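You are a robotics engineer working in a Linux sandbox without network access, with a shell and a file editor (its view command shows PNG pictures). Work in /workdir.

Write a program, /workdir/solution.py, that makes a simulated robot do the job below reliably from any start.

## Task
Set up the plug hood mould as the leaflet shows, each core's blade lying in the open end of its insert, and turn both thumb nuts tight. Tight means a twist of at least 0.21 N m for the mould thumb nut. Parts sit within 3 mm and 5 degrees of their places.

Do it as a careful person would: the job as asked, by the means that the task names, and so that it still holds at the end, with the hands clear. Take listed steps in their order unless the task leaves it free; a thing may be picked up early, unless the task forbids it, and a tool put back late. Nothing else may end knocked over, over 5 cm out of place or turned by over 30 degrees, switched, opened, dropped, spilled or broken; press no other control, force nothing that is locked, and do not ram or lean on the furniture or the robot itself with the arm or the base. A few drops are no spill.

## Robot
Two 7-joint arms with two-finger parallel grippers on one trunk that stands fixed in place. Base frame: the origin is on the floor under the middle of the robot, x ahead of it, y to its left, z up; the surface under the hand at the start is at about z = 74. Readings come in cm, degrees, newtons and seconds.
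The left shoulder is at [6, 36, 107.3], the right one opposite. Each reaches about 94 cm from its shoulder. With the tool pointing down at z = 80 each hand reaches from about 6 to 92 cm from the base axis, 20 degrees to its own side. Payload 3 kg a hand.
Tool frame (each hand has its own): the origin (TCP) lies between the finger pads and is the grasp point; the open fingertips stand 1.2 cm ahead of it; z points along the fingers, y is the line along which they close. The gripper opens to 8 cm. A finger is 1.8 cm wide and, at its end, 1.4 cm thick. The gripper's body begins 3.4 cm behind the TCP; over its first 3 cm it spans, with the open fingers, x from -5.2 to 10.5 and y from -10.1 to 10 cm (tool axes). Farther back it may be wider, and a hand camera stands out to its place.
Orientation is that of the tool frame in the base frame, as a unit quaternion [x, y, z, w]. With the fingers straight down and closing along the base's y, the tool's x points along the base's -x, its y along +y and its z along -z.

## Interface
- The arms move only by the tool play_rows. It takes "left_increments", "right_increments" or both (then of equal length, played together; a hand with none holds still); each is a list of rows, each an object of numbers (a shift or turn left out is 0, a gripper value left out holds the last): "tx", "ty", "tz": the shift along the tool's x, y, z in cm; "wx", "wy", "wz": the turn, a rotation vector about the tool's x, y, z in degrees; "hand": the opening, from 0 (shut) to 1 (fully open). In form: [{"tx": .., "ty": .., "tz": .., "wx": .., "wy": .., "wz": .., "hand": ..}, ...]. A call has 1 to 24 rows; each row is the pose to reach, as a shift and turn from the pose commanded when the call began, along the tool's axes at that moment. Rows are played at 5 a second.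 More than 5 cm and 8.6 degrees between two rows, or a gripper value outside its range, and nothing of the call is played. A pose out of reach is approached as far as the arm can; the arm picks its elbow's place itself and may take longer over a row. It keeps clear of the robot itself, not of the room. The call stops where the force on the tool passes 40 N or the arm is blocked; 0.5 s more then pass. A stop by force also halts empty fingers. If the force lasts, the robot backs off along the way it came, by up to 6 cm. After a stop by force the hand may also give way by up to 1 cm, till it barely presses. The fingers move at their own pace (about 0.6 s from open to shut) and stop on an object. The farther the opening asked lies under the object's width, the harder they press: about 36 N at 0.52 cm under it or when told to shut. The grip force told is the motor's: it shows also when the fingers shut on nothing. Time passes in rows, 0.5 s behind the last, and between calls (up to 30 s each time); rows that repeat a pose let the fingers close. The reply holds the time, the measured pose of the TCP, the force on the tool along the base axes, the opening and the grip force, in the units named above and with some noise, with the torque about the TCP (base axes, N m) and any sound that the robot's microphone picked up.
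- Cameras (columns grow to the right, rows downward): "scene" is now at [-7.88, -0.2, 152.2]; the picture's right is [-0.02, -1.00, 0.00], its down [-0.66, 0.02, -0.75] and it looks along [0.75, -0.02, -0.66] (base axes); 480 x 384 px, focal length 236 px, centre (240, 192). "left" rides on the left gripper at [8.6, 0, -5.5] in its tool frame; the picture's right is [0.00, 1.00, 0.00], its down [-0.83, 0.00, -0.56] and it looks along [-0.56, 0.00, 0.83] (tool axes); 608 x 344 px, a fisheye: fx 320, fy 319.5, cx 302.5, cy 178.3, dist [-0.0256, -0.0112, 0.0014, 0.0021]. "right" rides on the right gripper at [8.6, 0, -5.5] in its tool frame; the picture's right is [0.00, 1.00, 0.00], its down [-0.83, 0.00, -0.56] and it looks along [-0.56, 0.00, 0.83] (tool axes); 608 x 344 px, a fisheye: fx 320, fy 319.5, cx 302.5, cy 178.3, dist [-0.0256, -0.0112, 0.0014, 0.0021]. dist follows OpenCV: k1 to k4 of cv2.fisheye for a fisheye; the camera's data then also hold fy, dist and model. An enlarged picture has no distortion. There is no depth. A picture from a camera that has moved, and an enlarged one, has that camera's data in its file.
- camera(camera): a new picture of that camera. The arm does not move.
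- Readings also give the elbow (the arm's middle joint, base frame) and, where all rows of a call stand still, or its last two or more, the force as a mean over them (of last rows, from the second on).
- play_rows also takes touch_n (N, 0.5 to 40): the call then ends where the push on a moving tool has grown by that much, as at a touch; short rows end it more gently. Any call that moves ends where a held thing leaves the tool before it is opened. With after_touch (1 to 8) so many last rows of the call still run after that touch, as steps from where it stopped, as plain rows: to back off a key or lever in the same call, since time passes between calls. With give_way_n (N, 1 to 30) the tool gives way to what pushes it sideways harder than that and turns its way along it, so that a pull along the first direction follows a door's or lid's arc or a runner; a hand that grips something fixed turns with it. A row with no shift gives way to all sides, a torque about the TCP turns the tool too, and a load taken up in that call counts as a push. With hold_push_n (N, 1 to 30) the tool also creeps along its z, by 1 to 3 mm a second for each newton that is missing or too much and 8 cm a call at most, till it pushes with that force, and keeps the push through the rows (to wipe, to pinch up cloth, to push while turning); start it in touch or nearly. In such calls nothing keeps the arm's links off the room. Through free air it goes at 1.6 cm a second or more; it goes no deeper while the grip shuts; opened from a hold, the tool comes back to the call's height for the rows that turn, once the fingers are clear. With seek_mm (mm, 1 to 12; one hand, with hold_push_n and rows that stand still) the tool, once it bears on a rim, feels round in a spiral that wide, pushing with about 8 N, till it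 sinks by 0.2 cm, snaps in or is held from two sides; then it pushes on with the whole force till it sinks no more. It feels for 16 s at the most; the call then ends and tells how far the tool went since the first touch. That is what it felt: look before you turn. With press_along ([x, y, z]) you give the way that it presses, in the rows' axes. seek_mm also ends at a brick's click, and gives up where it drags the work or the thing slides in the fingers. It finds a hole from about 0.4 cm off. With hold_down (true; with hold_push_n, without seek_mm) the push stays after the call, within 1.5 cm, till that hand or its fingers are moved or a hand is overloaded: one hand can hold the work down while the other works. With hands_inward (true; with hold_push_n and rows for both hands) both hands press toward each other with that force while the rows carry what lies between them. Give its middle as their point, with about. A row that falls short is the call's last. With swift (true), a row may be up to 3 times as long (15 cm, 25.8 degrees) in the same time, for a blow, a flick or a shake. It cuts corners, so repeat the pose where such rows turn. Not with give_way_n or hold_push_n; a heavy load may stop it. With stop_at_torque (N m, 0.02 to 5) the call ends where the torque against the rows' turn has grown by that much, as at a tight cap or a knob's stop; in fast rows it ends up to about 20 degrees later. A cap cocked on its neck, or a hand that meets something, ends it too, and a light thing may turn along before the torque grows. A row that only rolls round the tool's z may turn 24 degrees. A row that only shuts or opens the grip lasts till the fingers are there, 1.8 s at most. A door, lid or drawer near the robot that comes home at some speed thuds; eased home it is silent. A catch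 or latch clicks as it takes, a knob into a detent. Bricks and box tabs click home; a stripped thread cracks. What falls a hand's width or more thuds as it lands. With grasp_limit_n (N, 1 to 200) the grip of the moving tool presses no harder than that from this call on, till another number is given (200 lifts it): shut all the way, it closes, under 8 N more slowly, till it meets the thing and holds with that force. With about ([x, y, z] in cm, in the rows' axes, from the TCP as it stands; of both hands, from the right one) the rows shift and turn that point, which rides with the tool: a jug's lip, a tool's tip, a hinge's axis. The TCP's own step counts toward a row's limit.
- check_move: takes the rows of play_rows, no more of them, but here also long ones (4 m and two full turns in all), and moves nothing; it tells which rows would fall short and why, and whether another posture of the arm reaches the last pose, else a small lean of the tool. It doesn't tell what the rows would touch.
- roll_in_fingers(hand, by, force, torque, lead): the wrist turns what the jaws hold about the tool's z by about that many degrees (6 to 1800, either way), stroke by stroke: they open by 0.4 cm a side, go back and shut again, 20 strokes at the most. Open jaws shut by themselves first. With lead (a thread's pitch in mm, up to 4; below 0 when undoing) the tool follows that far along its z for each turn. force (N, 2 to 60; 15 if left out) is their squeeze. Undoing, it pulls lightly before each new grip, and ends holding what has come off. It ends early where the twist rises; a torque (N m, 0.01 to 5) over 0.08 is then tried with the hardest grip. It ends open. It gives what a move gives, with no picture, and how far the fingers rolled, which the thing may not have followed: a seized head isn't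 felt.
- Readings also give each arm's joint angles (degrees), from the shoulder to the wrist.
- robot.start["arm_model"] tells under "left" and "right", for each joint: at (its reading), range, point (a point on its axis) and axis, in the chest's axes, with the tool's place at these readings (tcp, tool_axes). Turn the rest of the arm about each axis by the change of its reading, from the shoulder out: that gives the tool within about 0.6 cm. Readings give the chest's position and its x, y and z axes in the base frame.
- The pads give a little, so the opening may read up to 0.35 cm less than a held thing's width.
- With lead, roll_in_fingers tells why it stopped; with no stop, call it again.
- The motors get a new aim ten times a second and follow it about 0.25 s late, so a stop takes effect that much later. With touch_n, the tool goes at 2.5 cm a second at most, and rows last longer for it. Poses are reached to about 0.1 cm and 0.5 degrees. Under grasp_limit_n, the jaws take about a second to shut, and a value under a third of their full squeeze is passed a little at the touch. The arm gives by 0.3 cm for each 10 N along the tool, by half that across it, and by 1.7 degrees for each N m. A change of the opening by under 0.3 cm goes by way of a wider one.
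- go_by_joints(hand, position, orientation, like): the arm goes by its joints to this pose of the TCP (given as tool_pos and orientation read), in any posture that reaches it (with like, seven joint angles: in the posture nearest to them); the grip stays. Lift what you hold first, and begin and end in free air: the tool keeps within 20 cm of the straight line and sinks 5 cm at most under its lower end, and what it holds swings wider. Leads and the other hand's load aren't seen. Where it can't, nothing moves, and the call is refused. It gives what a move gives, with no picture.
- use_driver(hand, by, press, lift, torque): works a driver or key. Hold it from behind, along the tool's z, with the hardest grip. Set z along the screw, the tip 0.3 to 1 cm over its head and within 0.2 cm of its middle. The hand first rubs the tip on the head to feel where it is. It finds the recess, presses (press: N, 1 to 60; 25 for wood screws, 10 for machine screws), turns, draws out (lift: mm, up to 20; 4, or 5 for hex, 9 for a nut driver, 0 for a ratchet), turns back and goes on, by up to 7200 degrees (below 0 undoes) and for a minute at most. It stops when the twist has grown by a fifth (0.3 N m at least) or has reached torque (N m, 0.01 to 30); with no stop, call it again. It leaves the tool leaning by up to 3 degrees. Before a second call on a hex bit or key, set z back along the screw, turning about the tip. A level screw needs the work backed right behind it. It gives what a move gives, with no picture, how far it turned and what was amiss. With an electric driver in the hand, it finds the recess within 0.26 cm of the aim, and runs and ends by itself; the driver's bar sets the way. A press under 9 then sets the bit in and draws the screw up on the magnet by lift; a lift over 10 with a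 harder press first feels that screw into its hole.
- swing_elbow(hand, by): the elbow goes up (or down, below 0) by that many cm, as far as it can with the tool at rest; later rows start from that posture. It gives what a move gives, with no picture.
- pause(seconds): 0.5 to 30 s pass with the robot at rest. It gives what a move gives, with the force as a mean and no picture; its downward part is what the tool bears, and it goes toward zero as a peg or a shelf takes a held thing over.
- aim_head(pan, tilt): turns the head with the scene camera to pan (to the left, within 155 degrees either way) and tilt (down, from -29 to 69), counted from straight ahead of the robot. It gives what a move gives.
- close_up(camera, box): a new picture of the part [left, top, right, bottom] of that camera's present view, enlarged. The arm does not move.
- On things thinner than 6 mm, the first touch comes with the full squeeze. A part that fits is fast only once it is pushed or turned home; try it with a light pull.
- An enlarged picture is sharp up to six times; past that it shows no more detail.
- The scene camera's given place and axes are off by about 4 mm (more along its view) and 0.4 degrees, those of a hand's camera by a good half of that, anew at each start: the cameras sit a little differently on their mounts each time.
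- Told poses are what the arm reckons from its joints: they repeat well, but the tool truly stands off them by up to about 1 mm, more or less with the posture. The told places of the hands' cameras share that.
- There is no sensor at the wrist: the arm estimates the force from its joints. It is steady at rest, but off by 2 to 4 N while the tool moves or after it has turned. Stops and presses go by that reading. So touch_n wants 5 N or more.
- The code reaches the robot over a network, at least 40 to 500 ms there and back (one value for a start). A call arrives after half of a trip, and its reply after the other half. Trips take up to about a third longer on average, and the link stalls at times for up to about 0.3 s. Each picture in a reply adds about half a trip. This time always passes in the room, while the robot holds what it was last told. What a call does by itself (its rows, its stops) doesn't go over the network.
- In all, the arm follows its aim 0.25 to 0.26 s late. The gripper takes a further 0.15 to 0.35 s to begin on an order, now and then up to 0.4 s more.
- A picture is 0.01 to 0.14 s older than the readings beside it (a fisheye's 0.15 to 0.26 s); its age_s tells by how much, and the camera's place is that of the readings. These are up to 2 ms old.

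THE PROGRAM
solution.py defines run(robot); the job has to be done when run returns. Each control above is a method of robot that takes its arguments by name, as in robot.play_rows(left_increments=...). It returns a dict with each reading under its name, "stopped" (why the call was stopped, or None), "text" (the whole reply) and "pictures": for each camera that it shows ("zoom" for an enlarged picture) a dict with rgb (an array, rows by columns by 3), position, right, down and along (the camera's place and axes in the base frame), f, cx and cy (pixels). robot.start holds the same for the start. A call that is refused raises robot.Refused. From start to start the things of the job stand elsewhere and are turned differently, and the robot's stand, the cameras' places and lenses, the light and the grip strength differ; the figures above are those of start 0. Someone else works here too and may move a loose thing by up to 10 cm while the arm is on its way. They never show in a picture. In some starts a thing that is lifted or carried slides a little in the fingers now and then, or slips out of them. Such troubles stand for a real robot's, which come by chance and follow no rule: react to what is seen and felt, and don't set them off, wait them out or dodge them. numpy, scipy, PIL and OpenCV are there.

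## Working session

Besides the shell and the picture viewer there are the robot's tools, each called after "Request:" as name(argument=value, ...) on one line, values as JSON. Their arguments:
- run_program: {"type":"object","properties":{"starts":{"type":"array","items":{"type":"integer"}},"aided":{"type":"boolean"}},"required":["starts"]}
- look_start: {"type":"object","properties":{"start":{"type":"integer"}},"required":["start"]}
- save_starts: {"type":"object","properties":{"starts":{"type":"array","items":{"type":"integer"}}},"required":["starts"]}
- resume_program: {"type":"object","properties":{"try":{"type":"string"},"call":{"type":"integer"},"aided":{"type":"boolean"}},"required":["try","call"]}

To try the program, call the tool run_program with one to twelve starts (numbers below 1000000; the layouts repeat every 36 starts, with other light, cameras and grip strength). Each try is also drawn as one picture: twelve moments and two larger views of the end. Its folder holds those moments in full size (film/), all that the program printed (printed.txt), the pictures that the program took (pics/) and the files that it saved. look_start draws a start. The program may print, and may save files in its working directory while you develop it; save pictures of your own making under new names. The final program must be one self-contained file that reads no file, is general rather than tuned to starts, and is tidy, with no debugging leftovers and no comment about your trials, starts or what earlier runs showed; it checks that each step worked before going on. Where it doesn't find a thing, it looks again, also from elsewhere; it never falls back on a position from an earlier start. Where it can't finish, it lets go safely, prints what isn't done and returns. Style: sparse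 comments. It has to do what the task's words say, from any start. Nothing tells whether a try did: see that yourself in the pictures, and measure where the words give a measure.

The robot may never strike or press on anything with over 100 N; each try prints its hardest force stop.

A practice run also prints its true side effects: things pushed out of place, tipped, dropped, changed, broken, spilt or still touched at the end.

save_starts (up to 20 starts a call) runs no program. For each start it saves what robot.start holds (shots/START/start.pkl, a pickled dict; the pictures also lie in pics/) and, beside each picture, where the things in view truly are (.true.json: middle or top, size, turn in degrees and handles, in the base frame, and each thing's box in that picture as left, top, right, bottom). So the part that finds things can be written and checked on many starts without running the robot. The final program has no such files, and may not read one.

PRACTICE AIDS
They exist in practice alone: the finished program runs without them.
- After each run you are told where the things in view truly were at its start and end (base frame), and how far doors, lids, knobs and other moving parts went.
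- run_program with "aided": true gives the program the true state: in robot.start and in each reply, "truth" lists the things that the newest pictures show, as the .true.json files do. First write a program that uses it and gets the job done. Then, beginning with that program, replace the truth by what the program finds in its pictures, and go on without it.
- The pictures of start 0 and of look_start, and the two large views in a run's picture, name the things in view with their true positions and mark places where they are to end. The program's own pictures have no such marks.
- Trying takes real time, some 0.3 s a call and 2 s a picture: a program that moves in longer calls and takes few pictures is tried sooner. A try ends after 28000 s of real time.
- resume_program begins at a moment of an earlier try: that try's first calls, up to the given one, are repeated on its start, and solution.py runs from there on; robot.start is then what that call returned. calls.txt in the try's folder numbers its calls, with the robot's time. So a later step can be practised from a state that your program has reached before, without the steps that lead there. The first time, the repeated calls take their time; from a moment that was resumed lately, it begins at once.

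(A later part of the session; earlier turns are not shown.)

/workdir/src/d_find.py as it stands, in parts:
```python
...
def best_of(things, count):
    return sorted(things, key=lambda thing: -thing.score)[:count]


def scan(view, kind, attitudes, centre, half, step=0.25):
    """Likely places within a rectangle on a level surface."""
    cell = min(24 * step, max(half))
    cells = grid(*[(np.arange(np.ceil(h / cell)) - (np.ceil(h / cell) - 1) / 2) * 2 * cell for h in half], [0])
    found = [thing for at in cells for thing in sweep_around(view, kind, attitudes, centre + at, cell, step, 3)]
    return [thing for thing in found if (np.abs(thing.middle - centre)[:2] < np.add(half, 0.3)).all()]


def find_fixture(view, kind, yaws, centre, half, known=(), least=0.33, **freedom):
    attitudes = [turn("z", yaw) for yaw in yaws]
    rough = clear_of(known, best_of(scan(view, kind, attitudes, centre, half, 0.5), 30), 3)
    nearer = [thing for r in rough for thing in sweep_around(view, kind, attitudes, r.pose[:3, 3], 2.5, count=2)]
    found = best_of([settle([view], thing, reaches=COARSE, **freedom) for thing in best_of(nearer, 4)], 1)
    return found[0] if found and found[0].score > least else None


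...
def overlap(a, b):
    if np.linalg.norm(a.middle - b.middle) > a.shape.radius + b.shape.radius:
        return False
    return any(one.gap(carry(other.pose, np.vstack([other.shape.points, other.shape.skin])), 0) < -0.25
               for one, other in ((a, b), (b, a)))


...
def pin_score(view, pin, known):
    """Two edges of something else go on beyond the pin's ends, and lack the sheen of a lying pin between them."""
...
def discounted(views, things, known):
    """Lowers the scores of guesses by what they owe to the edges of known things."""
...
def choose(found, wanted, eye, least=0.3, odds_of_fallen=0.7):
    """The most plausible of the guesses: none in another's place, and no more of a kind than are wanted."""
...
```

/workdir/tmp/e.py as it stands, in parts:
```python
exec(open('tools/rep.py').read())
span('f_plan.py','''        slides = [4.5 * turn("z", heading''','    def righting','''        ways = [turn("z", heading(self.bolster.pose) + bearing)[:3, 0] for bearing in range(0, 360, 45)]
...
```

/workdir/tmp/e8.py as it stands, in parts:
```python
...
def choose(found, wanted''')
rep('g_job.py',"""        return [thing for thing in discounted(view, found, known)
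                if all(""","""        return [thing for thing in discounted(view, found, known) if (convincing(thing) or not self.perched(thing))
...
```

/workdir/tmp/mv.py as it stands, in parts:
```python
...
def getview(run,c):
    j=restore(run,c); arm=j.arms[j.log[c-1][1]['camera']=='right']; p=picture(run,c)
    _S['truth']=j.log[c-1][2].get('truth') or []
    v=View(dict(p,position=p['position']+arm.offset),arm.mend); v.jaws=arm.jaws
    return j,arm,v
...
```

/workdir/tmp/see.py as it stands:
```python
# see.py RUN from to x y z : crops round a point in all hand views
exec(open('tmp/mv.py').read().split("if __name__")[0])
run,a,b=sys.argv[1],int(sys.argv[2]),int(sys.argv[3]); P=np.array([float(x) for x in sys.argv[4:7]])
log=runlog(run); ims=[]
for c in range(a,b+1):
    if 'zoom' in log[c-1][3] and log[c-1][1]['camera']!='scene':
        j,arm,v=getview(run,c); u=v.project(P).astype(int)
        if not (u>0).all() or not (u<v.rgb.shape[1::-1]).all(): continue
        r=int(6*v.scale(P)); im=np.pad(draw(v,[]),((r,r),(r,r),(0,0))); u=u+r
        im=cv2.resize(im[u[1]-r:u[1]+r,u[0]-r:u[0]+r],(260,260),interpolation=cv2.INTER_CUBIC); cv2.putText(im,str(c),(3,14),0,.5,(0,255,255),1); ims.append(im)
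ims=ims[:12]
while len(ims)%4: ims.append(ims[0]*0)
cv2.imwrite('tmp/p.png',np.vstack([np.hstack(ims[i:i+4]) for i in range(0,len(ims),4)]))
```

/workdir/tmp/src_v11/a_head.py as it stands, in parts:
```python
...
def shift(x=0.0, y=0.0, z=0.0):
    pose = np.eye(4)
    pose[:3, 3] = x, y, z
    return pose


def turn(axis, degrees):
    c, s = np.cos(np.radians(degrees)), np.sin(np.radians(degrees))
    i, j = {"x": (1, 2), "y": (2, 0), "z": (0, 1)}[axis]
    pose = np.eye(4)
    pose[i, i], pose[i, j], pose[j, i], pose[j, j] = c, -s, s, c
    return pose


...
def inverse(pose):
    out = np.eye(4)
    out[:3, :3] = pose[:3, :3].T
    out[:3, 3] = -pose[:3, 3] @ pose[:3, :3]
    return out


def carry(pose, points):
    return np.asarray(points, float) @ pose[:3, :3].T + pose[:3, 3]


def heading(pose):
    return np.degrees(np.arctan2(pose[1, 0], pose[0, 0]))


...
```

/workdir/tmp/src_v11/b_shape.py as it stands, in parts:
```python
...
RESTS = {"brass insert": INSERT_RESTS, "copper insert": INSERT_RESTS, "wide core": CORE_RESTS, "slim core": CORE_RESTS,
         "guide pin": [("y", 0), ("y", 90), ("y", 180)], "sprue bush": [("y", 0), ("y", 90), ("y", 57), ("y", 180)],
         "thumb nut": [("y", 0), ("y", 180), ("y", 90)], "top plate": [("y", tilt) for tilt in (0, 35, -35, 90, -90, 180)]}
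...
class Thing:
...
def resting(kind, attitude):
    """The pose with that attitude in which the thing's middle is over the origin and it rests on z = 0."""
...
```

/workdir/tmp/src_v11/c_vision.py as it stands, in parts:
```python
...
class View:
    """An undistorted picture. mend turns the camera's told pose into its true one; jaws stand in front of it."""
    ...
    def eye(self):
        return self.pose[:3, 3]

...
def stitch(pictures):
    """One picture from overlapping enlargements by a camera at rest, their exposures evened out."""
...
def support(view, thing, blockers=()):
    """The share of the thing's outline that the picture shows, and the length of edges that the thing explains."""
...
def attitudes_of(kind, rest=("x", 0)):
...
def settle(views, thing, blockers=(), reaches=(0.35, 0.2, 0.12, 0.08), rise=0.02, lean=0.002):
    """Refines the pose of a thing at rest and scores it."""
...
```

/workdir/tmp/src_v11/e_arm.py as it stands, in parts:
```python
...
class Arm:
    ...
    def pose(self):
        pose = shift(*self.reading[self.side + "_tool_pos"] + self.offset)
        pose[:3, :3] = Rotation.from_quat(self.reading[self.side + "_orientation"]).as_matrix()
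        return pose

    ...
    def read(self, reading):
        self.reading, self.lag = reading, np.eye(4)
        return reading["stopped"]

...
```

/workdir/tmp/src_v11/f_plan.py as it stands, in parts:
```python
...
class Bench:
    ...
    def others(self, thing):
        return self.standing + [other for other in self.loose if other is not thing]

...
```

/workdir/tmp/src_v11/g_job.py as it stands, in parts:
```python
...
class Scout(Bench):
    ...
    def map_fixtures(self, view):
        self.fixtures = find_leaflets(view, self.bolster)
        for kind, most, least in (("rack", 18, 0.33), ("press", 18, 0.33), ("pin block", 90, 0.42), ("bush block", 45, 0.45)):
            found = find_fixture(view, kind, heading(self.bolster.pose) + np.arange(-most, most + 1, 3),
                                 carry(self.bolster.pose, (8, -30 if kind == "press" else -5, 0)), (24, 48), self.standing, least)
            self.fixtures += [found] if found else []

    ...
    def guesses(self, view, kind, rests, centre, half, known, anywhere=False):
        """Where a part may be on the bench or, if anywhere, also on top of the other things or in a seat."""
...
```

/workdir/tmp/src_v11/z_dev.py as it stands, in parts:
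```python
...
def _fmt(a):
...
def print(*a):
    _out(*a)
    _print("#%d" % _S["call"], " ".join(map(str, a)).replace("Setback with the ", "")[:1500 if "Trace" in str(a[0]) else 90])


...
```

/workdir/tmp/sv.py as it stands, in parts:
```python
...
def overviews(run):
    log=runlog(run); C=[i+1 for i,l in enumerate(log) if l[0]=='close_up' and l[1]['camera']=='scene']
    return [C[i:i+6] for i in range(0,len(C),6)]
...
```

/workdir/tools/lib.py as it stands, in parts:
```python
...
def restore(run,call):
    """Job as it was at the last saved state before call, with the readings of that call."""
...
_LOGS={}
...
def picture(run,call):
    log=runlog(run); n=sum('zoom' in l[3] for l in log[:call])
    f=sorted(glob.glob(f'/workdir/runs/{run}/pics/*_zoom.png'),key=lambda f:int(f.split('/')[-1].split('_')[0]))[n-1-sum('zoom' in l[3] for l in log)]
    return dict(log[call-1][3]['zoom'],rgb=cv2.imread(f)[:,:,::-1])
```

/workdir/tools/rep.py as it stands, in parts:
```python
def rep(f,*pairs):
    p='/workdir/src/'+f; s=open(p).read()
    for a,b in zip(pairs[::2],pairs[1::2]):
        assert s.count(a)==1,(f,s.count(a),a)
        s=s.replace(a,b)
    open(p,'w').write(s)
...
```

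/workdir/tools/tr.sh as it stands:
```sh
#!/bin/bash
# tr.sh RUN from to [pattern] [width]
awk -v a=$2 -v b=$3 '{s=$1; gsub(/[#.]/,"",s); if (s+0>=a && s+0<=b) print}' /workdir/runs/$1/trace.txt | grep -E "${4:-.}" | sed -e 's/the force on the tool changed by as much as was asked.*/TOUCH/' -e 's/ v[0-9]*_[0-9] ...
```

View /workdir/tmp/p.png

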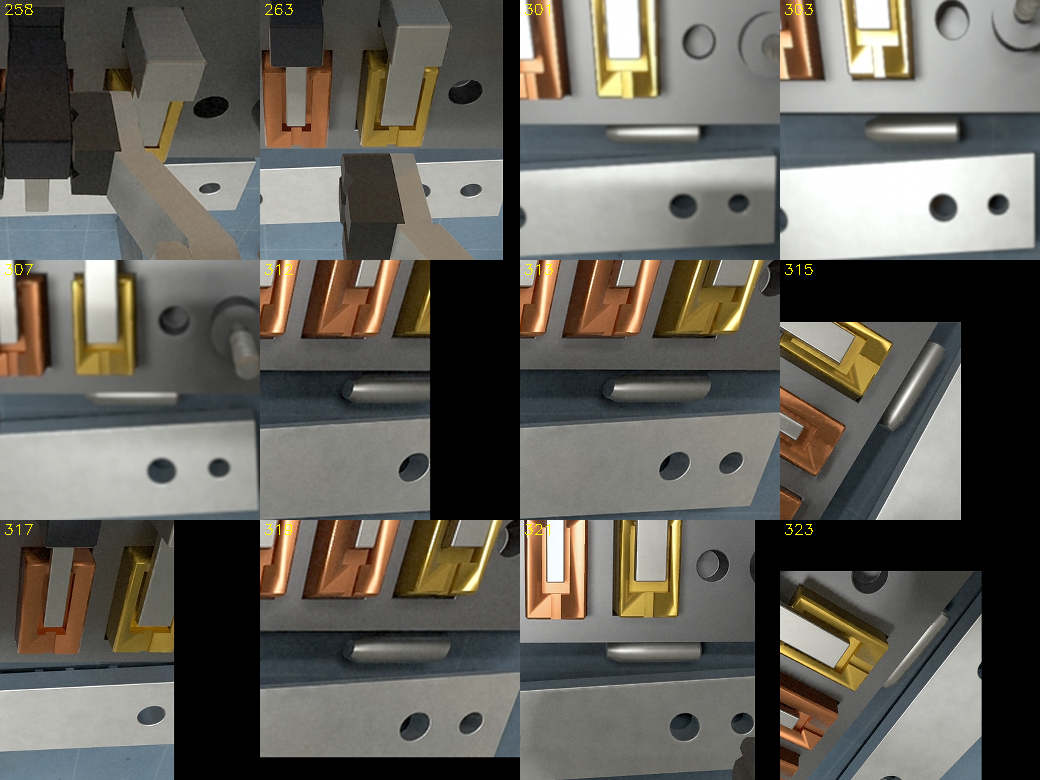

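```bash
cd /workdir && cat tmp/srch.py; cat > tmp/p250.py <<'E'
exec(open('tmp/mv.py').read().split("if __name__")[0])
for c in (301,303,312):
    j,arm,v=getview('032_start250',c); j.loose=[t for t in j.loose if t.kind!='guide pin']
    print(c,_fmt(j.loose))
    known=j.others(None)
    for yaw in (90,-90):
        t=settle([v],Thing('guide pin',shift(68.3,0.2,74)@resting('guide pin',turn('z',yaw)@turn('y',90))),known); s=t.score
        t.score=pin_score(v,t,known); s2=t.score; discounted([v],[t],known)
        print('true fit',_fmt(t),s,s2,[support(v,Thing(t.kind,t.pose@shift(z=z)),known)[0] for z in(-3,3)],[o.kind for o in known if overlap(t,o)])
    d=v.pose[:3,2]; spot=v.eye+d*(74-v.eye[2])/d[2]; print(spot)
    rough=best_of(scan(v,'guide pin',attitudes_of('guide pin',('y',90)),spot,(12,12)),60)
    print([ (i,_fmt(t)) for i,t in enumerate(rough) if np.linalg.norm(t.middle-(68.3,.2,74.6))<2],len(rough),rough[0].score,rough[-1].score)
    f=j.guesses(v,'guide pin',RESTS['guide pin'],spot,(12,12),known,True)
    print(_fmt(choose(f,{'guide pin':5},v.eye,0.25)))
E
OMP_NUM_THREADS=1 python3 tmp/p250.py
```

```text
# replays the looks of every search offline
exec(open('tools/lib.py').read())
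import re
for run in [r[5:] for p in sys.argv[2].split(',') for r in sorted(glob.glob('runs/%s*'%p))][int(sys.argv[1])::2]:
    L=open(f'runs/{run}/trace.txt').read().split('\n'); looks=[]; seen=set()
    for l in L:
        m=re.match(r'#(\d+) (?:!! )?(look|inspect|search|survey) ?([a-z ]*)',l)
        if not m: continue
        if m[2]=='look': looks.append(int(m[1]))
        elif m[2]!='search': looks=[]
        else:
            kind=m[3].strip()
            for c in looks:
                j=restore(run,c); arm=j.arms[j.log[c-1][1]['camera']=='right']; p=picture(run,c)
                _S['truth']=T=j.log[c-1][2].get('truth') or []
                view=View(dict(p,position=p['position']+arm.offset),arm.mend)
                a=(arm.pose@arm.mount)[:3,2]; spot=view.eye+a*(j.level-view.eye[2])/a[2]
                mine=[t for t in T if NAMES.get(t['name'])==kind]
                j.loose=[t for t in j.loose if t.kind!=kind or any(np.linalg.norm(t.middle-u['centre'])<.6 for u in mine)]
                lost=[t for t in mine if not any(np.linalg.norm(u.middle-t['centre'])<.6 for u in j.loose+j.seated) and np.abs(t['centre']-spot)[:2].max()<12]
                key=(kind,tuple(np.round(spot/4)),tuple(tuple(np.round(t['centre'])) for t in lost))
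                if key in seen: continue
                seen.add(key); t0=time.time()
                G=j.guesses(view,kind,RESTS[kind],spot,(12,12),j.standing+j.loose+arm.jaws,True)
                f=choose(G,PARTS,view.eye,0.4)[:1]
                if f or lost: print(run[4:],c,kind,[(t['centre'],t['tilt']) for t in lost],'->',_fmt(f[0])[len(kind):] if f else 'NONE '+_fmt(best_of(G,1)),'%.0fs'%(time.time()-t0),flush=True)
            looks=[]
301 [top plate[72.06 -6.5  74.82] h4 t0 s0.87 e0.0 {-0.04 0.10 0.02 h1 T0}; sprue bush[ 82.01 -11.61  75.24] h0 t0 s0.74 e0.0 {-0.09 0.09 0.04 h0 T0}; thumb nut[ 69.51 -27.6   74.8 ] h0 t0 s0.72 e0.0 {-0.09 0.10 -0.00 h0 T0}; thumb nut[83.12  5.28 74.8 ] h0 t0 s0.68 e0.0 {-0.08 0.08 -0.00 h0 T0}]
true fit guide pin[68.43  0.28 74.6 ] h85 t90 s0.32 e0.4 {0.13 0.08 -0.00 h0 T90} 0.30355663841892644 0.3601229782165557 [np.float64(0.06204808600338673), np.float64(0.05018446924313223)] []
true fit guide pin[68.49  0.25 74.6 ] h83 t90 s0.21 e-0.1 {0.19 0.05 -0.00 h0 T90} 0.25592844652698965 0.28312566630355396 [np.float64(0.07327885268136698), np.float64(0.10400397174776523)] []
[72.34  1.67 74.  ]
[] 12 0.8767295597484277 0.4972992970773215
[]
303 [top plate[72.06 -6.5  74.82] h4 t0 s0.87 e0.0 {-0.04 0.10 0.02 h1 T0}; sprue bush[ 82.01 -11.61  75.24] h0 t0 s0.74 e0.0 {-0.09 0.09 0.04 h0 T0}; thumb nut[ 69.51 -27.6   74.8 ] h0 t0 s0.72 e0.0 {-0.09 0.10 -0.00 h0 T0}; thumb nut[83.12  5.28 74.8 ] h0 t0 s0.68 e0.0 {-0.08 0.08 -0.00 h0 T0}]
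true fit guide pin[68.07  0.27 74.6 ] h-91 t90 s0.28 e0.3 {-0.23 0.07 -0.00 h0 T90} 0.2488740899081762 0.28068989662602334 [np.float64(0.08990135079303008), np.float64(0.09740599040307552)] []
true fit guide pin[68.04  0.26 74.6 ] h-88 t90 s0.22 e0.3 {-0.26 0.06 -0.00 h0 T90} 0.24833923395113622 0.22166085881069666 [np.float64(0.03817632379671634), np.float64(0.18096910734348506)] []
[77.05  3.12 74.  ]
[(0, 'guide pin[68.05  0.37 74.6 ] h-98 t90 s0.92 e0.0 {-0.25 0.17 0.00 h0 T90}'), (1, 'guide pin[69.05  0.37 74.6 ] h98 t90 s0.80 e0.0 {WRONG 0.75 0.17 0.00 h0 T90}'), (3, 'guide pin[68.55  1.12 74.6 ] h98 t90 s0.76 e0.0 {WRONG 0.25 0.92 0.00 h0 T90}')] 12 0.9188309285978542 0.5934887162412135
[guide pin[88.01 -4.6  74.6 ] h89 t90 s0.35 e2.9 {WRONG 19.71 -4.80 -0.00 h0 T90}; guide pin[87.98 10.61 74.6 ] h-89 t90 s0.29 e2.4 {WRONG 19.68 10.41 -0.00 h0 T90}; guide pin[67.77  0.27 74.6 ] h-92 t90 s0.26 e1.0 {-0.53 0.07 -0.00 h0 T90}]
312 [top plate[72.06 -6.5  74.82] h4 t0 s0.87 e0.0 {-0.04 0.10 0.02 h1 T0}; sprue bush[ 82.01 -11.61  75.24] h0 t0 s0.74 e0.0 {-0.09 0.09 0.04 h0 T0}; thumb nut[ 69.51 -27.6   74.8 ] h0 t0 s0.72 e0.0 {-0.09 0.10 -0.00 h0 T0}; thumb nut[83.12  5.28 74.8 ] h0 t0 s0.68 e0.0 {-0.08 0.08 -0.00 h0 T0}]
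true fit guide pin[68.18  0.25 74.6 ] h90 t90 s0.51 e2.3 {-0.12 0.05 -0.00 h0 T90} 0.5347121400476027 0.505907272456477 [np.float64(0.08514167649608642), np.float64(0.184006953701608)] []
true fit guide pin[68.18  0.32 74.6 ] h91 t90 s0.52 e2.7 {-0.12 0.12 -0.00 h0 T90} 0.6257735795815015 0.5445581408753024 [np.float64(0.11871174176926025), np.float64(0.258879198151713)] []
[ 76.97 -14.98  74.  ]
[] 12 0.7512393636699963 0.640991490935997
[guide pin[65.36 -7.19 78.54] h1 t91 s0.43 e2.8 {WRONG 1.06 6.91 1.04 h0 T0}; guide pin[ 88.04 -22.57  74.6 ] h90 t90 s0.41 e2.4 {WRONG 23.74 -8.47 -2.90 h0 T0}; guide pin[65.35 -4.19 78.72] h-180 t90 s0.40 e2.4 {WRONG -2.95 -4.39 4.12 h0 T90}; guide pin[87.95 -7.33 74.6 ] h-89 t90 s0.30 e2.4 {WRONG 19.65 -7.53 -0.00 h0 T90}; guide pin[ 88.06 -13.1   74.6 ] h-86 t90 s0.34 e1.9 {WRONG 19.76 -13.30 -0.00 h0 T90}]
```

```bash
cd /workdir && cat runs/032_start254/printed.txt | cut -c1-200 | head -8; tools/tr.sh 032_start254 215 330 "inspect|survey|TEST" 170 | head -20; python3 tmp/see.py 032_start254 235 400 79.8 -19.8 74.8
```

```text
#36 brass insert: the fingers met something on the way to the brass insert
#276 slim core: the slim core is not where it was seen
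#334 slim core: no slim core is in sight
#421 slim core: the slim core is not where it was seen
#481 slim core: no slim core is in sight
#562 slim core: no slim core is in sight
#579 slim core: the slim core is not where it was seen
#642 slim core: no slim core is in sight
#217 inspect right slim core[66.25 -7.58 77.6 ] h168 t127 s0.45 e5.6 {WRONG 4.05 5.22 0.60 h0 T0} -> None (9.0s) 
#225 inspect right slim core[ 87.56 -29.16  75.27] h79 t165 s0.45 e1.6 {WRONG 7.76 -9.36 0.47 h0 T90} -> None (5.1s) 
#233 inspect right slim core[86.14  7.36 75.58] h-89 t0 s0.42 e2.4 {WRONG 6.34 27.16 0.78 h-64 T90} -> None (1.0s) 
#247 inspect right slim core[ 51.26 -11.79  74.78] h-90 t90 s0.38 e1.6 {WRONG -10.94 1.01 -2.22 h0 T0} -> None (7.3s) 
#276 inspect right slim core[ 70.88 -22.55  74.78] h-12 t90 s0.35 e1.7 {WRONG -8.92 -2.75 -0.02 h0 T90} -> None (8.6s) 
#286 survey [leaflet[ 95.83 -11.05  86.96] h-1 t0 s0.88 e45.6; leaflet[ 95.94 -69.77  86.88] h-0 t0 s0.83 e27.4; rack[ 69.89 -46.69  85.98] h0 t0 s0.63 e96.1; press[ 79.3
#295 inspect right slim core[ 65.49 -15.08  78.67] h177 t72 s0.39 e5.2 {WRONG 3.29 -2.28 1.67 h0 T0} -> None (12.1s) 
#303 inspect right slim core[ 86.03 -29.35  74.78] h89 t90 s0.36 e1.3 {WRONG 6.23 -9.55 -0.02 h0 T90} -> None (6.3s) 
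```

View /workdir/tmp/p.png

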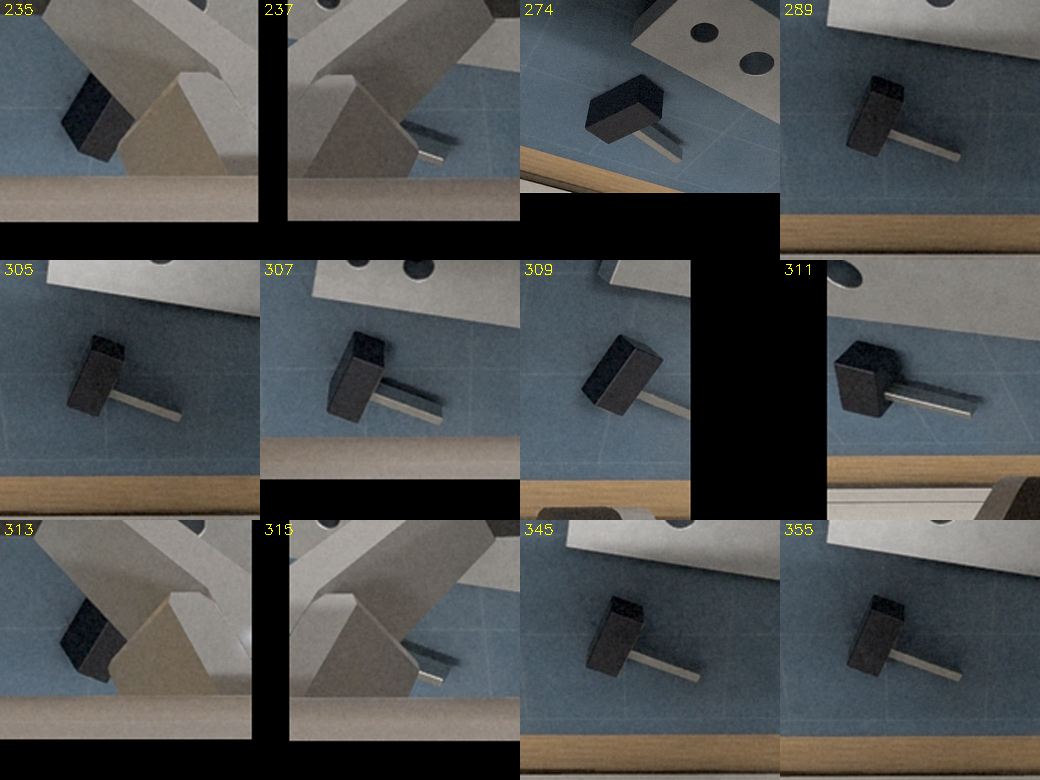

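```bash
cd /workdir && for r in runs/032_*; do echo -n "$r "; grep -a survey $r/trace.txt | grep -ao -E "rack\[[^]]*\]|press\[[^;]*" | paste - - | awk '{print}' | sed -e 's/rack//' | cut -c1-90 | sort | uniq | awk 'NR==1{a=$0} {b=$0} END{print a, " | ", b}'; done
```

```text
runs/032_start246 [ 70.19 -36.52  86.01]	press[ 62.54 -59.63  85.51] h0 t0 s0.58 e61.7  |  [ 70.19 -36.52  86.01]	press[ 62.55 -59.64  85.51] h0 t0 s0.58 e62.0
runs/032_start247 [ 70.33 -36.58  85.98]	press[ 62.79 -59.78  85.49] h0 t0 s0.56 e50.5  |  [ 70.35 -36.58  85.98]	press[ 62.81 -59.78  85.49] h0 t0 s0.56 e49.9
runs/032_start248 [ 70.22 -36.48  85.97]	press[ 62.57 -59.58  85.47] h0 t0 s0.55 e50.7  |  [ 70.23 -36.48  85.97]	press[ 62.54 -59.57  85.48] h0 t0 s0.55 e49.5
runs/032_start249 [ 74.88 -41.64  85.99]	press[ 67.11 -64.67  85.49] h0 t0 s0.52 e40.9  |  [ 74.89 -41.64  85.99]	press[ 67.14 -64.67  85.49] h-0 t0 s0.53 e42.0
runs/032_start250 [ 69.96 -41.49  86.01]	press[ 62.25 -64.51  85.52] h0 t0 s0.61 e46.1  |  [ 69.97 -41.5   86.01]	press[ 62.26 -64.51  85.52] h0 t0 s0.63 e47.4
runs/032_start251 [ 74.89 -41.5   85.96]	press[ 67.06 -64.48  85.46] h0 t0 s0.57 e47.1  |  [ 74.91 -41.5   85.96]	press[ 67.07 -64.48  85.46] h1 t0 s0.60 e51.0
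runs/032_start252 [ 75.36 -36.52  86.04]	press[ 67.86 -59.68  85.54] h1 t0 s0.52 e54.6  |  [ 75.37 -36.53  86.04]	press[ 67.87 -59.68  85.54] h1 t0 s0.53 e55.2
runs/032_start253 [ 70.05 -36.7   85.97]	press[ 62.31 -59.76  85.47] h-0 t0 s0.52 e50.9  |  [ 70.06 -36.7   85.97]	press[ 62.32 -59.76  85.47] h-0 t0 s0.52 e50.6
runs/032_start254 [ 69.88 -46.69  85.98]	rack[ 69.88 -46.69  85.98]  |  press[ 79.37 -11.58  85.48] h-10 t0 s0.34 e20.9	[ 69.88 -46.69  85.98]
runs/032_start255 [ 75.   -36.66  85.99]	press[ 67.29 -59.76  85.5 ] h-0 t0 s0.55 e58.8  |  [ 75.   -36.67  85.99]	press[ 67.31 -59.78  85.5 ] h-0 t0 s0.56 e59.6
runs/032_start256 [ 70.08 -36.63  86.01]	press[ 62.29 -59.67  85.52] h0 t0 s0.56 e57.2  |  [ 70.08 -36.66  86.01]	press[ 62.29 -59.68  85.52] h0 t0 s0.55 e55.6
runs/032_start257 [ 69.75 -46.69  85.96]	  |  [ 69.78 -46.68  85.96]	rack[ 69.76 -46.68  85.96]
```

```bash
cd /workdir && cat tmp/sv.py tmp/sv_all.py
```

```text
exec(open('tools/lib.py').read())
def overviews(run):
    log=runlog(run); C=[i+1 for i,l in enumerate(log) if l[0]=='close_up' and l[1]['camera']=='scene']
    return [C[i:i+6] for i in range(0,len(C),6)]
if __name__=='__main__':
  for run in sorted(glob.glob('runs/018_*')):
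    run=run[5:]; s=int(run.split('start')[1]); j=restore(run,30); j.loose=[]
    view=View(stitch([picture(run,c) for c in overviews(run)[0]]),j.head_mend); t0=time.time()
    j.map_fixtures(view); print(s,[(f.kind[:4],round(heading(f.pose)),round(f.score,2)) for f in j.fixtures[2:]],'%.1f'%(time.time()-t0))
    T=[c for k,c,_,_ in true_things(s)]
    G=choose(j.guesses(view,'guide pin',RESTS['guide pin'][:2],carry(j.bolster.pose,(-2,0,0)),(36,42),j.standing),{'guide pin':9},view.eye)
    for g in G:
        d=min((np.linalg.norm(g.middle-c) if k!='top plate' else np.linalg.norm((g.middle-c)*(1,.2,1))*.6,k) for k,c,_,_ in true_things(s))
        if d[0]<2.5 and d[1]!='guide pin': continue
        e=[support(view,Thing(g.kind,g.pose@shift(z=z)),j.standing)[0] for z in (-3,3)]
        if d[0]<1.2 or g.score>.42: print('   ','TRUE ' if d[0]<1.2 else 'false',g.middle[:2].round(),'t%.0f s%.2f'%(g.tilt,g.score),np.round(e,2),np.round(colour(view,g),2))
__name__='x'
exec(open('tmp/sv.py').read())
runs=[r[5:] for p in sys.argv[1].split(',') for r in sorted(glob.glob('runs/%s_*'%p))][int(sys.argv[2])::2]
for run in runs:
    s=int(run.split('start')[1]); j=restore(run,40); j.loose=[]; j.done=[]
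    pic=stitch([picture(run,c) for c in overviews(run)[0]]); view=View(pic,j.head_mend)
    centre,found=carry(j.bolster.pose,(-2,0,0)),[]
    for kind in PARTS:
        found+=j.guesses(view,kind,RESTS[kind][:2 if kind in("guide pin","sprue bush") else 1],centre,(36,42),j.standing)
    T=true_things(s); ok=lambda g:any(k==g.kind and np.linalg.norm(g.middle-c)<1.0 for k,c,_,_ in T)
    G=choose(found,PARTS,view.eye); A=choose(found,{k:4 for k in PARTS},view.eye)
    rank=lambda t:t.evidence*t.score*(1 if t.tilt<10 else .7)
    out=[]
    for kind in PARTS:
        t=[rank(g) for g in A if g.kind==kind and ok(g)]; f=[rank(g) for g in A if g.kind==kind and not ok(g)]
        if len(t)<sum(k==kind for k,*_ in T) or f and max(f)>.6*min(t,default=0): out.append('%s T%s F%s'%(kind.split()[0],np.round(t,1),np.round(f,1)))
    br=[colour(view,g)[:2] for g in G if ok(g) and g.kind in('brass insert','thumb nut')]
    print(s,sum(map(ok,G)),'minsat %.2f'%min(b[1] for b in br),' | '.join(out),flush=True)
```

```bash
cd /workdir && cat > tmp/fx.py <<'E'
__name__='x'
exec(open('tmp/sv.py').read())
seen={}
for r in sorted(glob.glob('runs/02[3-7]_*'))[::-1]: seen.setdefault(int(r.split('start')[1])%36,r[5:])
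for lay,run in sorted(seen.items())[int(sys.argv[1])::2]:
    j=restore(run,40); j.loose=[]; j.done=[]
    view=View(stitch([picture(run,c) for c in overviews(run)[0]]),j.head_mend)
    j.map_fixtures(view)
    print(lay,j.bolster.pose[:2,3].round(),' '.join('%s(%.0f,%.0f)%.2f'%(f.kind[:4],*carry(inverse(j.bolster.pose),f.pose[:3,3])[:2],f.score) for f in j.fixtures),flush=True); _LOGS.clear()
E
(OMP_NUM_THREADS=1 python3 tmp/fx.py 0 > tmp/o0.txt & OMP_NUM_THREADS=1 python3 tmp/fx.py 1 > tmp/o1.txt; wait); cat tmp/o0.txt tmp/o1.txt | sort -n
```

```text
0 [68. -1.] leaf(25,0)0.83 leaf(25,-59)0.76 rack(7,-36)0.60 pres(-1,-59)0.57 pin (15,20)0.75 bush(14,-20)0.84
1 [63. -1.] leaf(25,0)0.84 leaf(25,-59)0.72 rack(7,-36)0.63 pres(-1,-59)0.57 pin (15,20)0.83 bush(14,-20)0.85
2 [ 63. -11.] leaf(25,-0)0.79 leaf(25,-59)0.85 rack(7,-36)0.60 pres(16,-1)0.35 pin (15,20)0.82 bush(14,-20)0.88
3 [68. -1.] leaf(25,-0)0.79 leaf(25,-59)0.77 rack(7,-36)0.60 pres(-1,-59)0.53 pin (15,20)0.78 bush(14,-20)0.87
4 [63. -1.] leaf(24,-2)0.69 leaf(25,-59)0.74 rack(7,-36)0.59 pres(-1,-59)0.52 pin (15,20)0.80 bush(14,-20)0.82
5 [ 63. -11.] leaf(25,0)0.86 leaf(25,-59)0.86 rack(7,-36)0.59 pin (15,20)0.80 bush(14,-20)0.85
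6 [ 63. -11.] leaf(25,-1)0.80 leaf(25,-59)0.85 rack(7,-36)0.62 pin (15,20)0.81 bush(11,-21)0.89
7 [63. -6.] leaf(24,1)0.84 leaf(25,-59)0.82 rack(7,-36)0.64 pres(-1,-59)0.59 pin (15,20)0.75 bush(14,-20)0.91
8 [68. -6.] leaf(25,-0)0.85 leaf(25,-59)0.81 rack(7,-36)0.62 pres(-1,-59)0.50 pin (15,20)0.73 bush(14,-20)0.91
9 [63. -6.] leaf(25,-0)0.82 leaf(25,-59)0.82 rack(7,-36)0.64 pres(-1,-59)0.63 pin (15,20)0.77 bush(14,-20)0.90
10 [63. -6.] leaf(25,-0)0.90 leaf(25,-59)0.84 rack(7,-36)0.62 pres(-1,-59)0.66 pin (15,20)0.76 bush(14,-20)0.84
11 [63. -1.] leaf(25,0)0.70 leaf(25,-59)0.72 rack(7,-36)0.60 pres(-1,-59)0.57 pin (15,20)0.81 bush(14,-20)0.87
12 [ 63. -11.] leaf(25,-0)0.82 leaf(25,-59)0.84 rack(7,-36)0.64 pin (15,20)0.82 bush(14,-20)0.86
13 [ 63. -11.] leaf(23,1)0.85 leaf(25,-59)0.84 rack(7,-36)0.60 pin (15,20)0.81 bush(14,-20)0.86
14 [ 63. -11.] leaf(25,0)0.84 leaf(25,-59)0.85 rack(7,-36)0.58 pin (15,20)0.80 bush(14,-20)0.82
15 [63. -1.] leaf(24,-2)0.83 leaf(25,-70)0.73 rack(7,-36)0.65 pres(-1,-59)0.56 pin (15,20)0.82 bush(14,-20)0.89
16 [68. -6.] leaf(25,0)0.81 leaf(25,-59)0.79 rack(7,-36)0.63 pres(-1,-59)0.58 pin (15,20)0.77 bush(14,-20)0.87
17 [63. -1.] leaf(24,-7)0.73 leaf(25,-59)0.72 rack(7,-36)0.59 pres(-1,-59)0.54 pin (15,20)0.77 bush(14,-20)0.87
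18 [63. -1.] leaf(25,-0)0.81 leaf(25,-59)0.73 rack(7,-36)0.62 pres(-1,-59)0.58 pin (15,20)0.81 bush(14,-20)0.89
19 [ 63. -11.] leaf(25,0)0.85 leaf(25,-59)0.86 rack(7,-36)0.63 pin (15,20)0.83 bush(14,-20)0.85
20 [63. -6.] leaf(25,0)0.88 leaf(25,-59)0.79 rack(7,-36)0.63 pres(-1,-59)0.60 pin (15,20)0.77 bush(14,-20)0.87
21 [63. -1.] leaf(25,-0)0.79 leaf(25,-70)0.53 rack(7,-36)0.63 pres(-1,-59)0.54 pin (15,20)0.83 bush(14,-20)0.90
22 [ 63. -11.] leaf(23,1)0.82 leaf(25,-59)0.83 rack(7,-36)0.60 pres(15,-1)0.34 pin (15,20)0.83 bush(14,-20)0.85
23 [63. -1.] leaf(23,5)0.83 leaf(25,-59)0.74 rack(7,-36)0.65 pres(-1,-59)0.56 pin (15,20)0.83 bush(14,-20)0.90
24 [63. -1.] leaf(25,-6)0.87 leaf(25,-59)0.72 rack(7,-36)0.63 pres(-1,-59)0.57 pin (15,20)0.82 bush(14,-20)0.87
25 [63. -1.] leaf(25,-0)0.89 leaf(25,-59)0.73 rack(7,-36)0.63 pres(-1,-59)0.55 pin (11,26)0.74 bush(14,-20)0.88
26 [63. -1.] leaf(25,-0)0.83 leaf(25,-59)0.74 rack(7,-36)0.62 pres(-1,-59)0.59 pin (15,20)0.83 bush(14,-20)0.85
27 [63.  9.] leaf(24,9)0.92 leaf(25,-59)0.74 rack(7,-36)0.60 pres(-1,-59)0.62 pin (15,20)0.84 bush(14,-20)0.82
28 [68.  9.] leaf(25,0)0.89 leaf(39,-65)0.45 rack(7,-36)0.62 pres(-1,-59)0.62 pin (17,24)0.74 bush(14,-20)0.82
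29 [68. -1.] leaf(23,-5)0.83 leaf(25,-59)0.76 rack(7,-36)0.62 pres(-1,-59)0.52 pin (11,18)0.87 bush(15,-20)0.89
30 [63. -1.] leaf(23,1)0.77 leaf(25,-59)0.73 rack(7,-36)0.61 pres(-1,-59)0.58 pin (15,20)0.78 bush(14,-20)0.87
31 [63. -1.] leaf(25,-2)0.85 leaf(25,-59)0.72 rack(7,-36)0.61 pres(-1,-59)0.52 pin (15,25)0.71 bush(14,-20)0.87
32 [63. -1.] leaf(25,-0)0.86 leaf(25,-59)0.77 rack(7,-36)0.61 pres(-1,-59)0.58 pin (15,20)0.81 bush(14,-20)0.87
33 [68. -6.] leaf(25,0)0.83 leaf(25,-59)0.77 rack(7,-36)0.64 pres(-1,-59)0.60 pin (15,20)0.77 bush(14,-20)0.91
34 [63. -6.] leaf(25,-0)0.83 leaf(25,-59)0.81 rack(7,-36)0.62 pres(-1,-59)0.58 pin (15,20)0.73 bush(14,-20)0.86
35 [68. -6.] leaf(23,3)0.80 leaf(25,-59)0.80 rack(7,-36)0.60 pres(-1,-59)0.63 pin (15,20)0.68 bush(14,-20)0.86
```

```bash
cd /workdir && cat > tmp/e1.py <<'E'
exec(open('tools/rep.py').read())
rep('g_job.py','''        for kind, most, least in (("rack", 18, 0.33), ("press", 18, 0.33), ("pin block", 90, 0.42), ("bush block", 45, 0.45)):
            found = find_fixture(view, kind, heading(self.bolster.pose) + np.arange(-most, most + 1, 3),
                                 carry(self.bolster.pose, (8, -30 if kind == "press" else -5, 0)), (24, 48), self.standing, least)
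''','''        for kind, askew, side, half in (("rack", 18, -5, 48), ("press", 18, -62, 24), ("pin block", 90, -5, 48), ("bush block", 45, -5, 48)):
            found = find_fixture(view, kind, heading(self.bolster.pose) + np.arange(-askew, askew + 1, 3),
                                 carry(self.bolster.pose, (8, side, 0)), (24, half), self.standing, 0.44)
''')
E
python3 tmp/e1.py; cat runs/032_start257/printed.txt | cut -c1-200 | head -4; tools/tr.sh 032_start257 215 400 "inspect|plan|TEST" 200 | tail -16; python3 tmp/see.py 032_start257 280 400 54.1 -11.7 77.2
```

```text
#326 slim core: the slim core is not where it was seen
#345 slim core: the slim core is not where it was seen
#379 slim core: no slim core is in sight
#397 slim core: the slim core is not where it was seen
#297 plan slim core[45.2  -9.37 75.55] h-111 t0 s0.83 e8.0 {-0.00 0.03 -0.05 h0 T0} slim core@-1.8 -> Move(left c1.14 w1.6 hc0.0 open3.8/2.0 pick y-111 l0 end y-0 l0 SEAT sl0 at[0.  0.  2.6]) (0.3s) 
#297 plan slim core[ 55.37 -28.71  75.56] h-71 t0 s0.67 e10.4 {-0.13 -0.01 -0.04 h-0 T0} slim core@-1.8 -> Move(right c1.85 w1.6 hc0.7 open3.8/2.8 pick y19 l7 end y90 l7 SEAT sl0 at[0.  0.  3.3]) (0.3
#299 inspect left slim core[45.2  -9.37 75.55] h-111 t0 s0.83 e8.0 {-0.00 0.03 -0.05 h0 T0} -> slim core[45.13 -9.44 75.54] h-111 t0 s0.83 e11.6 {-0.07 -0.04 -0.06 h-0 T0} (0.6s) 
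#299 plan slim core[45.13 -9.44 75.54] h-111 t0 s0.83 e11.6 {-0.07 -0.04 -0.06 h-0 T0} slim core@-1.8 -> Move(left c0.96 w1.6 hc0.0 open3.8/2.0 pick y-111 l0 end y-0 l0 SEAT sl0 at[0.  0.  2.6]) (0.2s
#317 plan slim core[ 55.38 -28.69  75.56] h-71 t0 s0.68 e10.7 {-0.12 0.01 -0.04 h-0 T0} slim core@-1.8 -> Move(right c1.85 w1.6 hc0.7 open3.8/2.8 pick y19 l7 end y90 l7 SEAT sl0 at[0.  0.  3.3]) (0.3s
#317 plan slim core[ 55.49 -11.87  75.56] h-57 t0 s0.66 e10.1 {WRONG 1.39 -0.17 -1.64 h-1 T0} slim core@-1.8 -> Move(left c1.25 w1.6 hc0.0 open3.8/2.0 pick y-57 l0 end y-0 l0 SEAT sl0 at[0.  0.  2.6])
#326 inspect left slim core[ 55.49 -11.87  75.56] h-57 t0 s0.66 e10.1 {WRONG 1.39 -0.17 -1.64 h-1 T0} -> None (8.2s) 
#336 plan slim core[ 55.37 -28.71  75.56] h-71 t0 s0.67 e10.5 {-0.13 -0.01 -0.04 h-0 T0} slim core@-1.8 -> Move(right c1.85 w1.6 hc0.7 open3.8/2.8 pick y19 l7 end y90 l7 SEAT sl0 at[0.  0.  3.3]) (0.3
#336 plan slim core[ 55.49 -11.88  75.56] h-57 t0 s0.52 e6.1 {WRONG 1.39 -0.18 -1.64 h-1 T0} slim core@-1.8 -> Move(left c1.25 w1.6 hc0.0 open3.8/2.0 pick y-57 l0 end y-0 l0 SEAT sl0 at[0.  0.  2.6]) 
#345 inspect left slim core[ 55.49 -11.88  75.56] h-57 t0 s0.52 e6.1 {WRONG 1.39 -0.18 -1.64 h-1 T0} -> None (7.6s) 
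#364 inspect right slim core[ 55.5  -28.78  75.56] h-71 t0 s0.45 e6.9 {0.00 -0.08 -0.04 h0 T0} -> slim core[ 55.5  -28.77  75.54] h-71 t0 s0.74 e11.9 {-0.00 -0.07 -0.06 h0 T0} (0.6s) 
#364 plan slim core[ 55.5  -28.77  75.54] h-71 t0 s0.74 e11.9 {-0.00 -0.07 -0.06 h0 T0} slim core@-1.8 -> Move(right c1.56 w1.6 hc0.7 open3.8/2.8 pick y19 l7 end y90 l7 SEAT sl0 at[0.  0.  3.3]) (0.2s
#366 inspect right slim core[ 55.5  -28.77  75.54] h-71 t0 s0.74 e11.9 {-0.00 -0.07 -0.06 h0 T0} -> slim core[ 55.5  -28.71  75.53] h-71 t0 s0.90 e15.1 {0.00 -0.01 -0.07 h0 T0} (0.6s) 
#366 plan slim core[ 55.5  -28.71  75.53] h-71 t0 s0.90 e15.1 {0.00 -0.01 -0.07 h0 T0} slim core@-1.8 -> Move(right c1.55 w1.6 hc0.7 open3.8/2.8 pick y19 l7 end y90 l7 SEAT sl0 at[0.  0.  3.3]) (0.2s)
#388 plan slim core[ 55.49 -11.88  75.56] h-57 t0 s0.66 e10.0 {WRONG 1.39 -0.18 -1.64 h-1 T0} slim core@1.8 -> Move(left c1.25 w1.6 hc0.0 open3.8/2.0 pick y-57 l0 end y-0 l0 SEAT sl0 at[0.  0.  2.6]) 
#397 inspect left slim core[ 55.49 -11.88  75.56] h-57 t0 s0.66 e10.0 {WRONG 1.39 -0.18 -1.64 h-1 T0} -> None (9.7s) 
```

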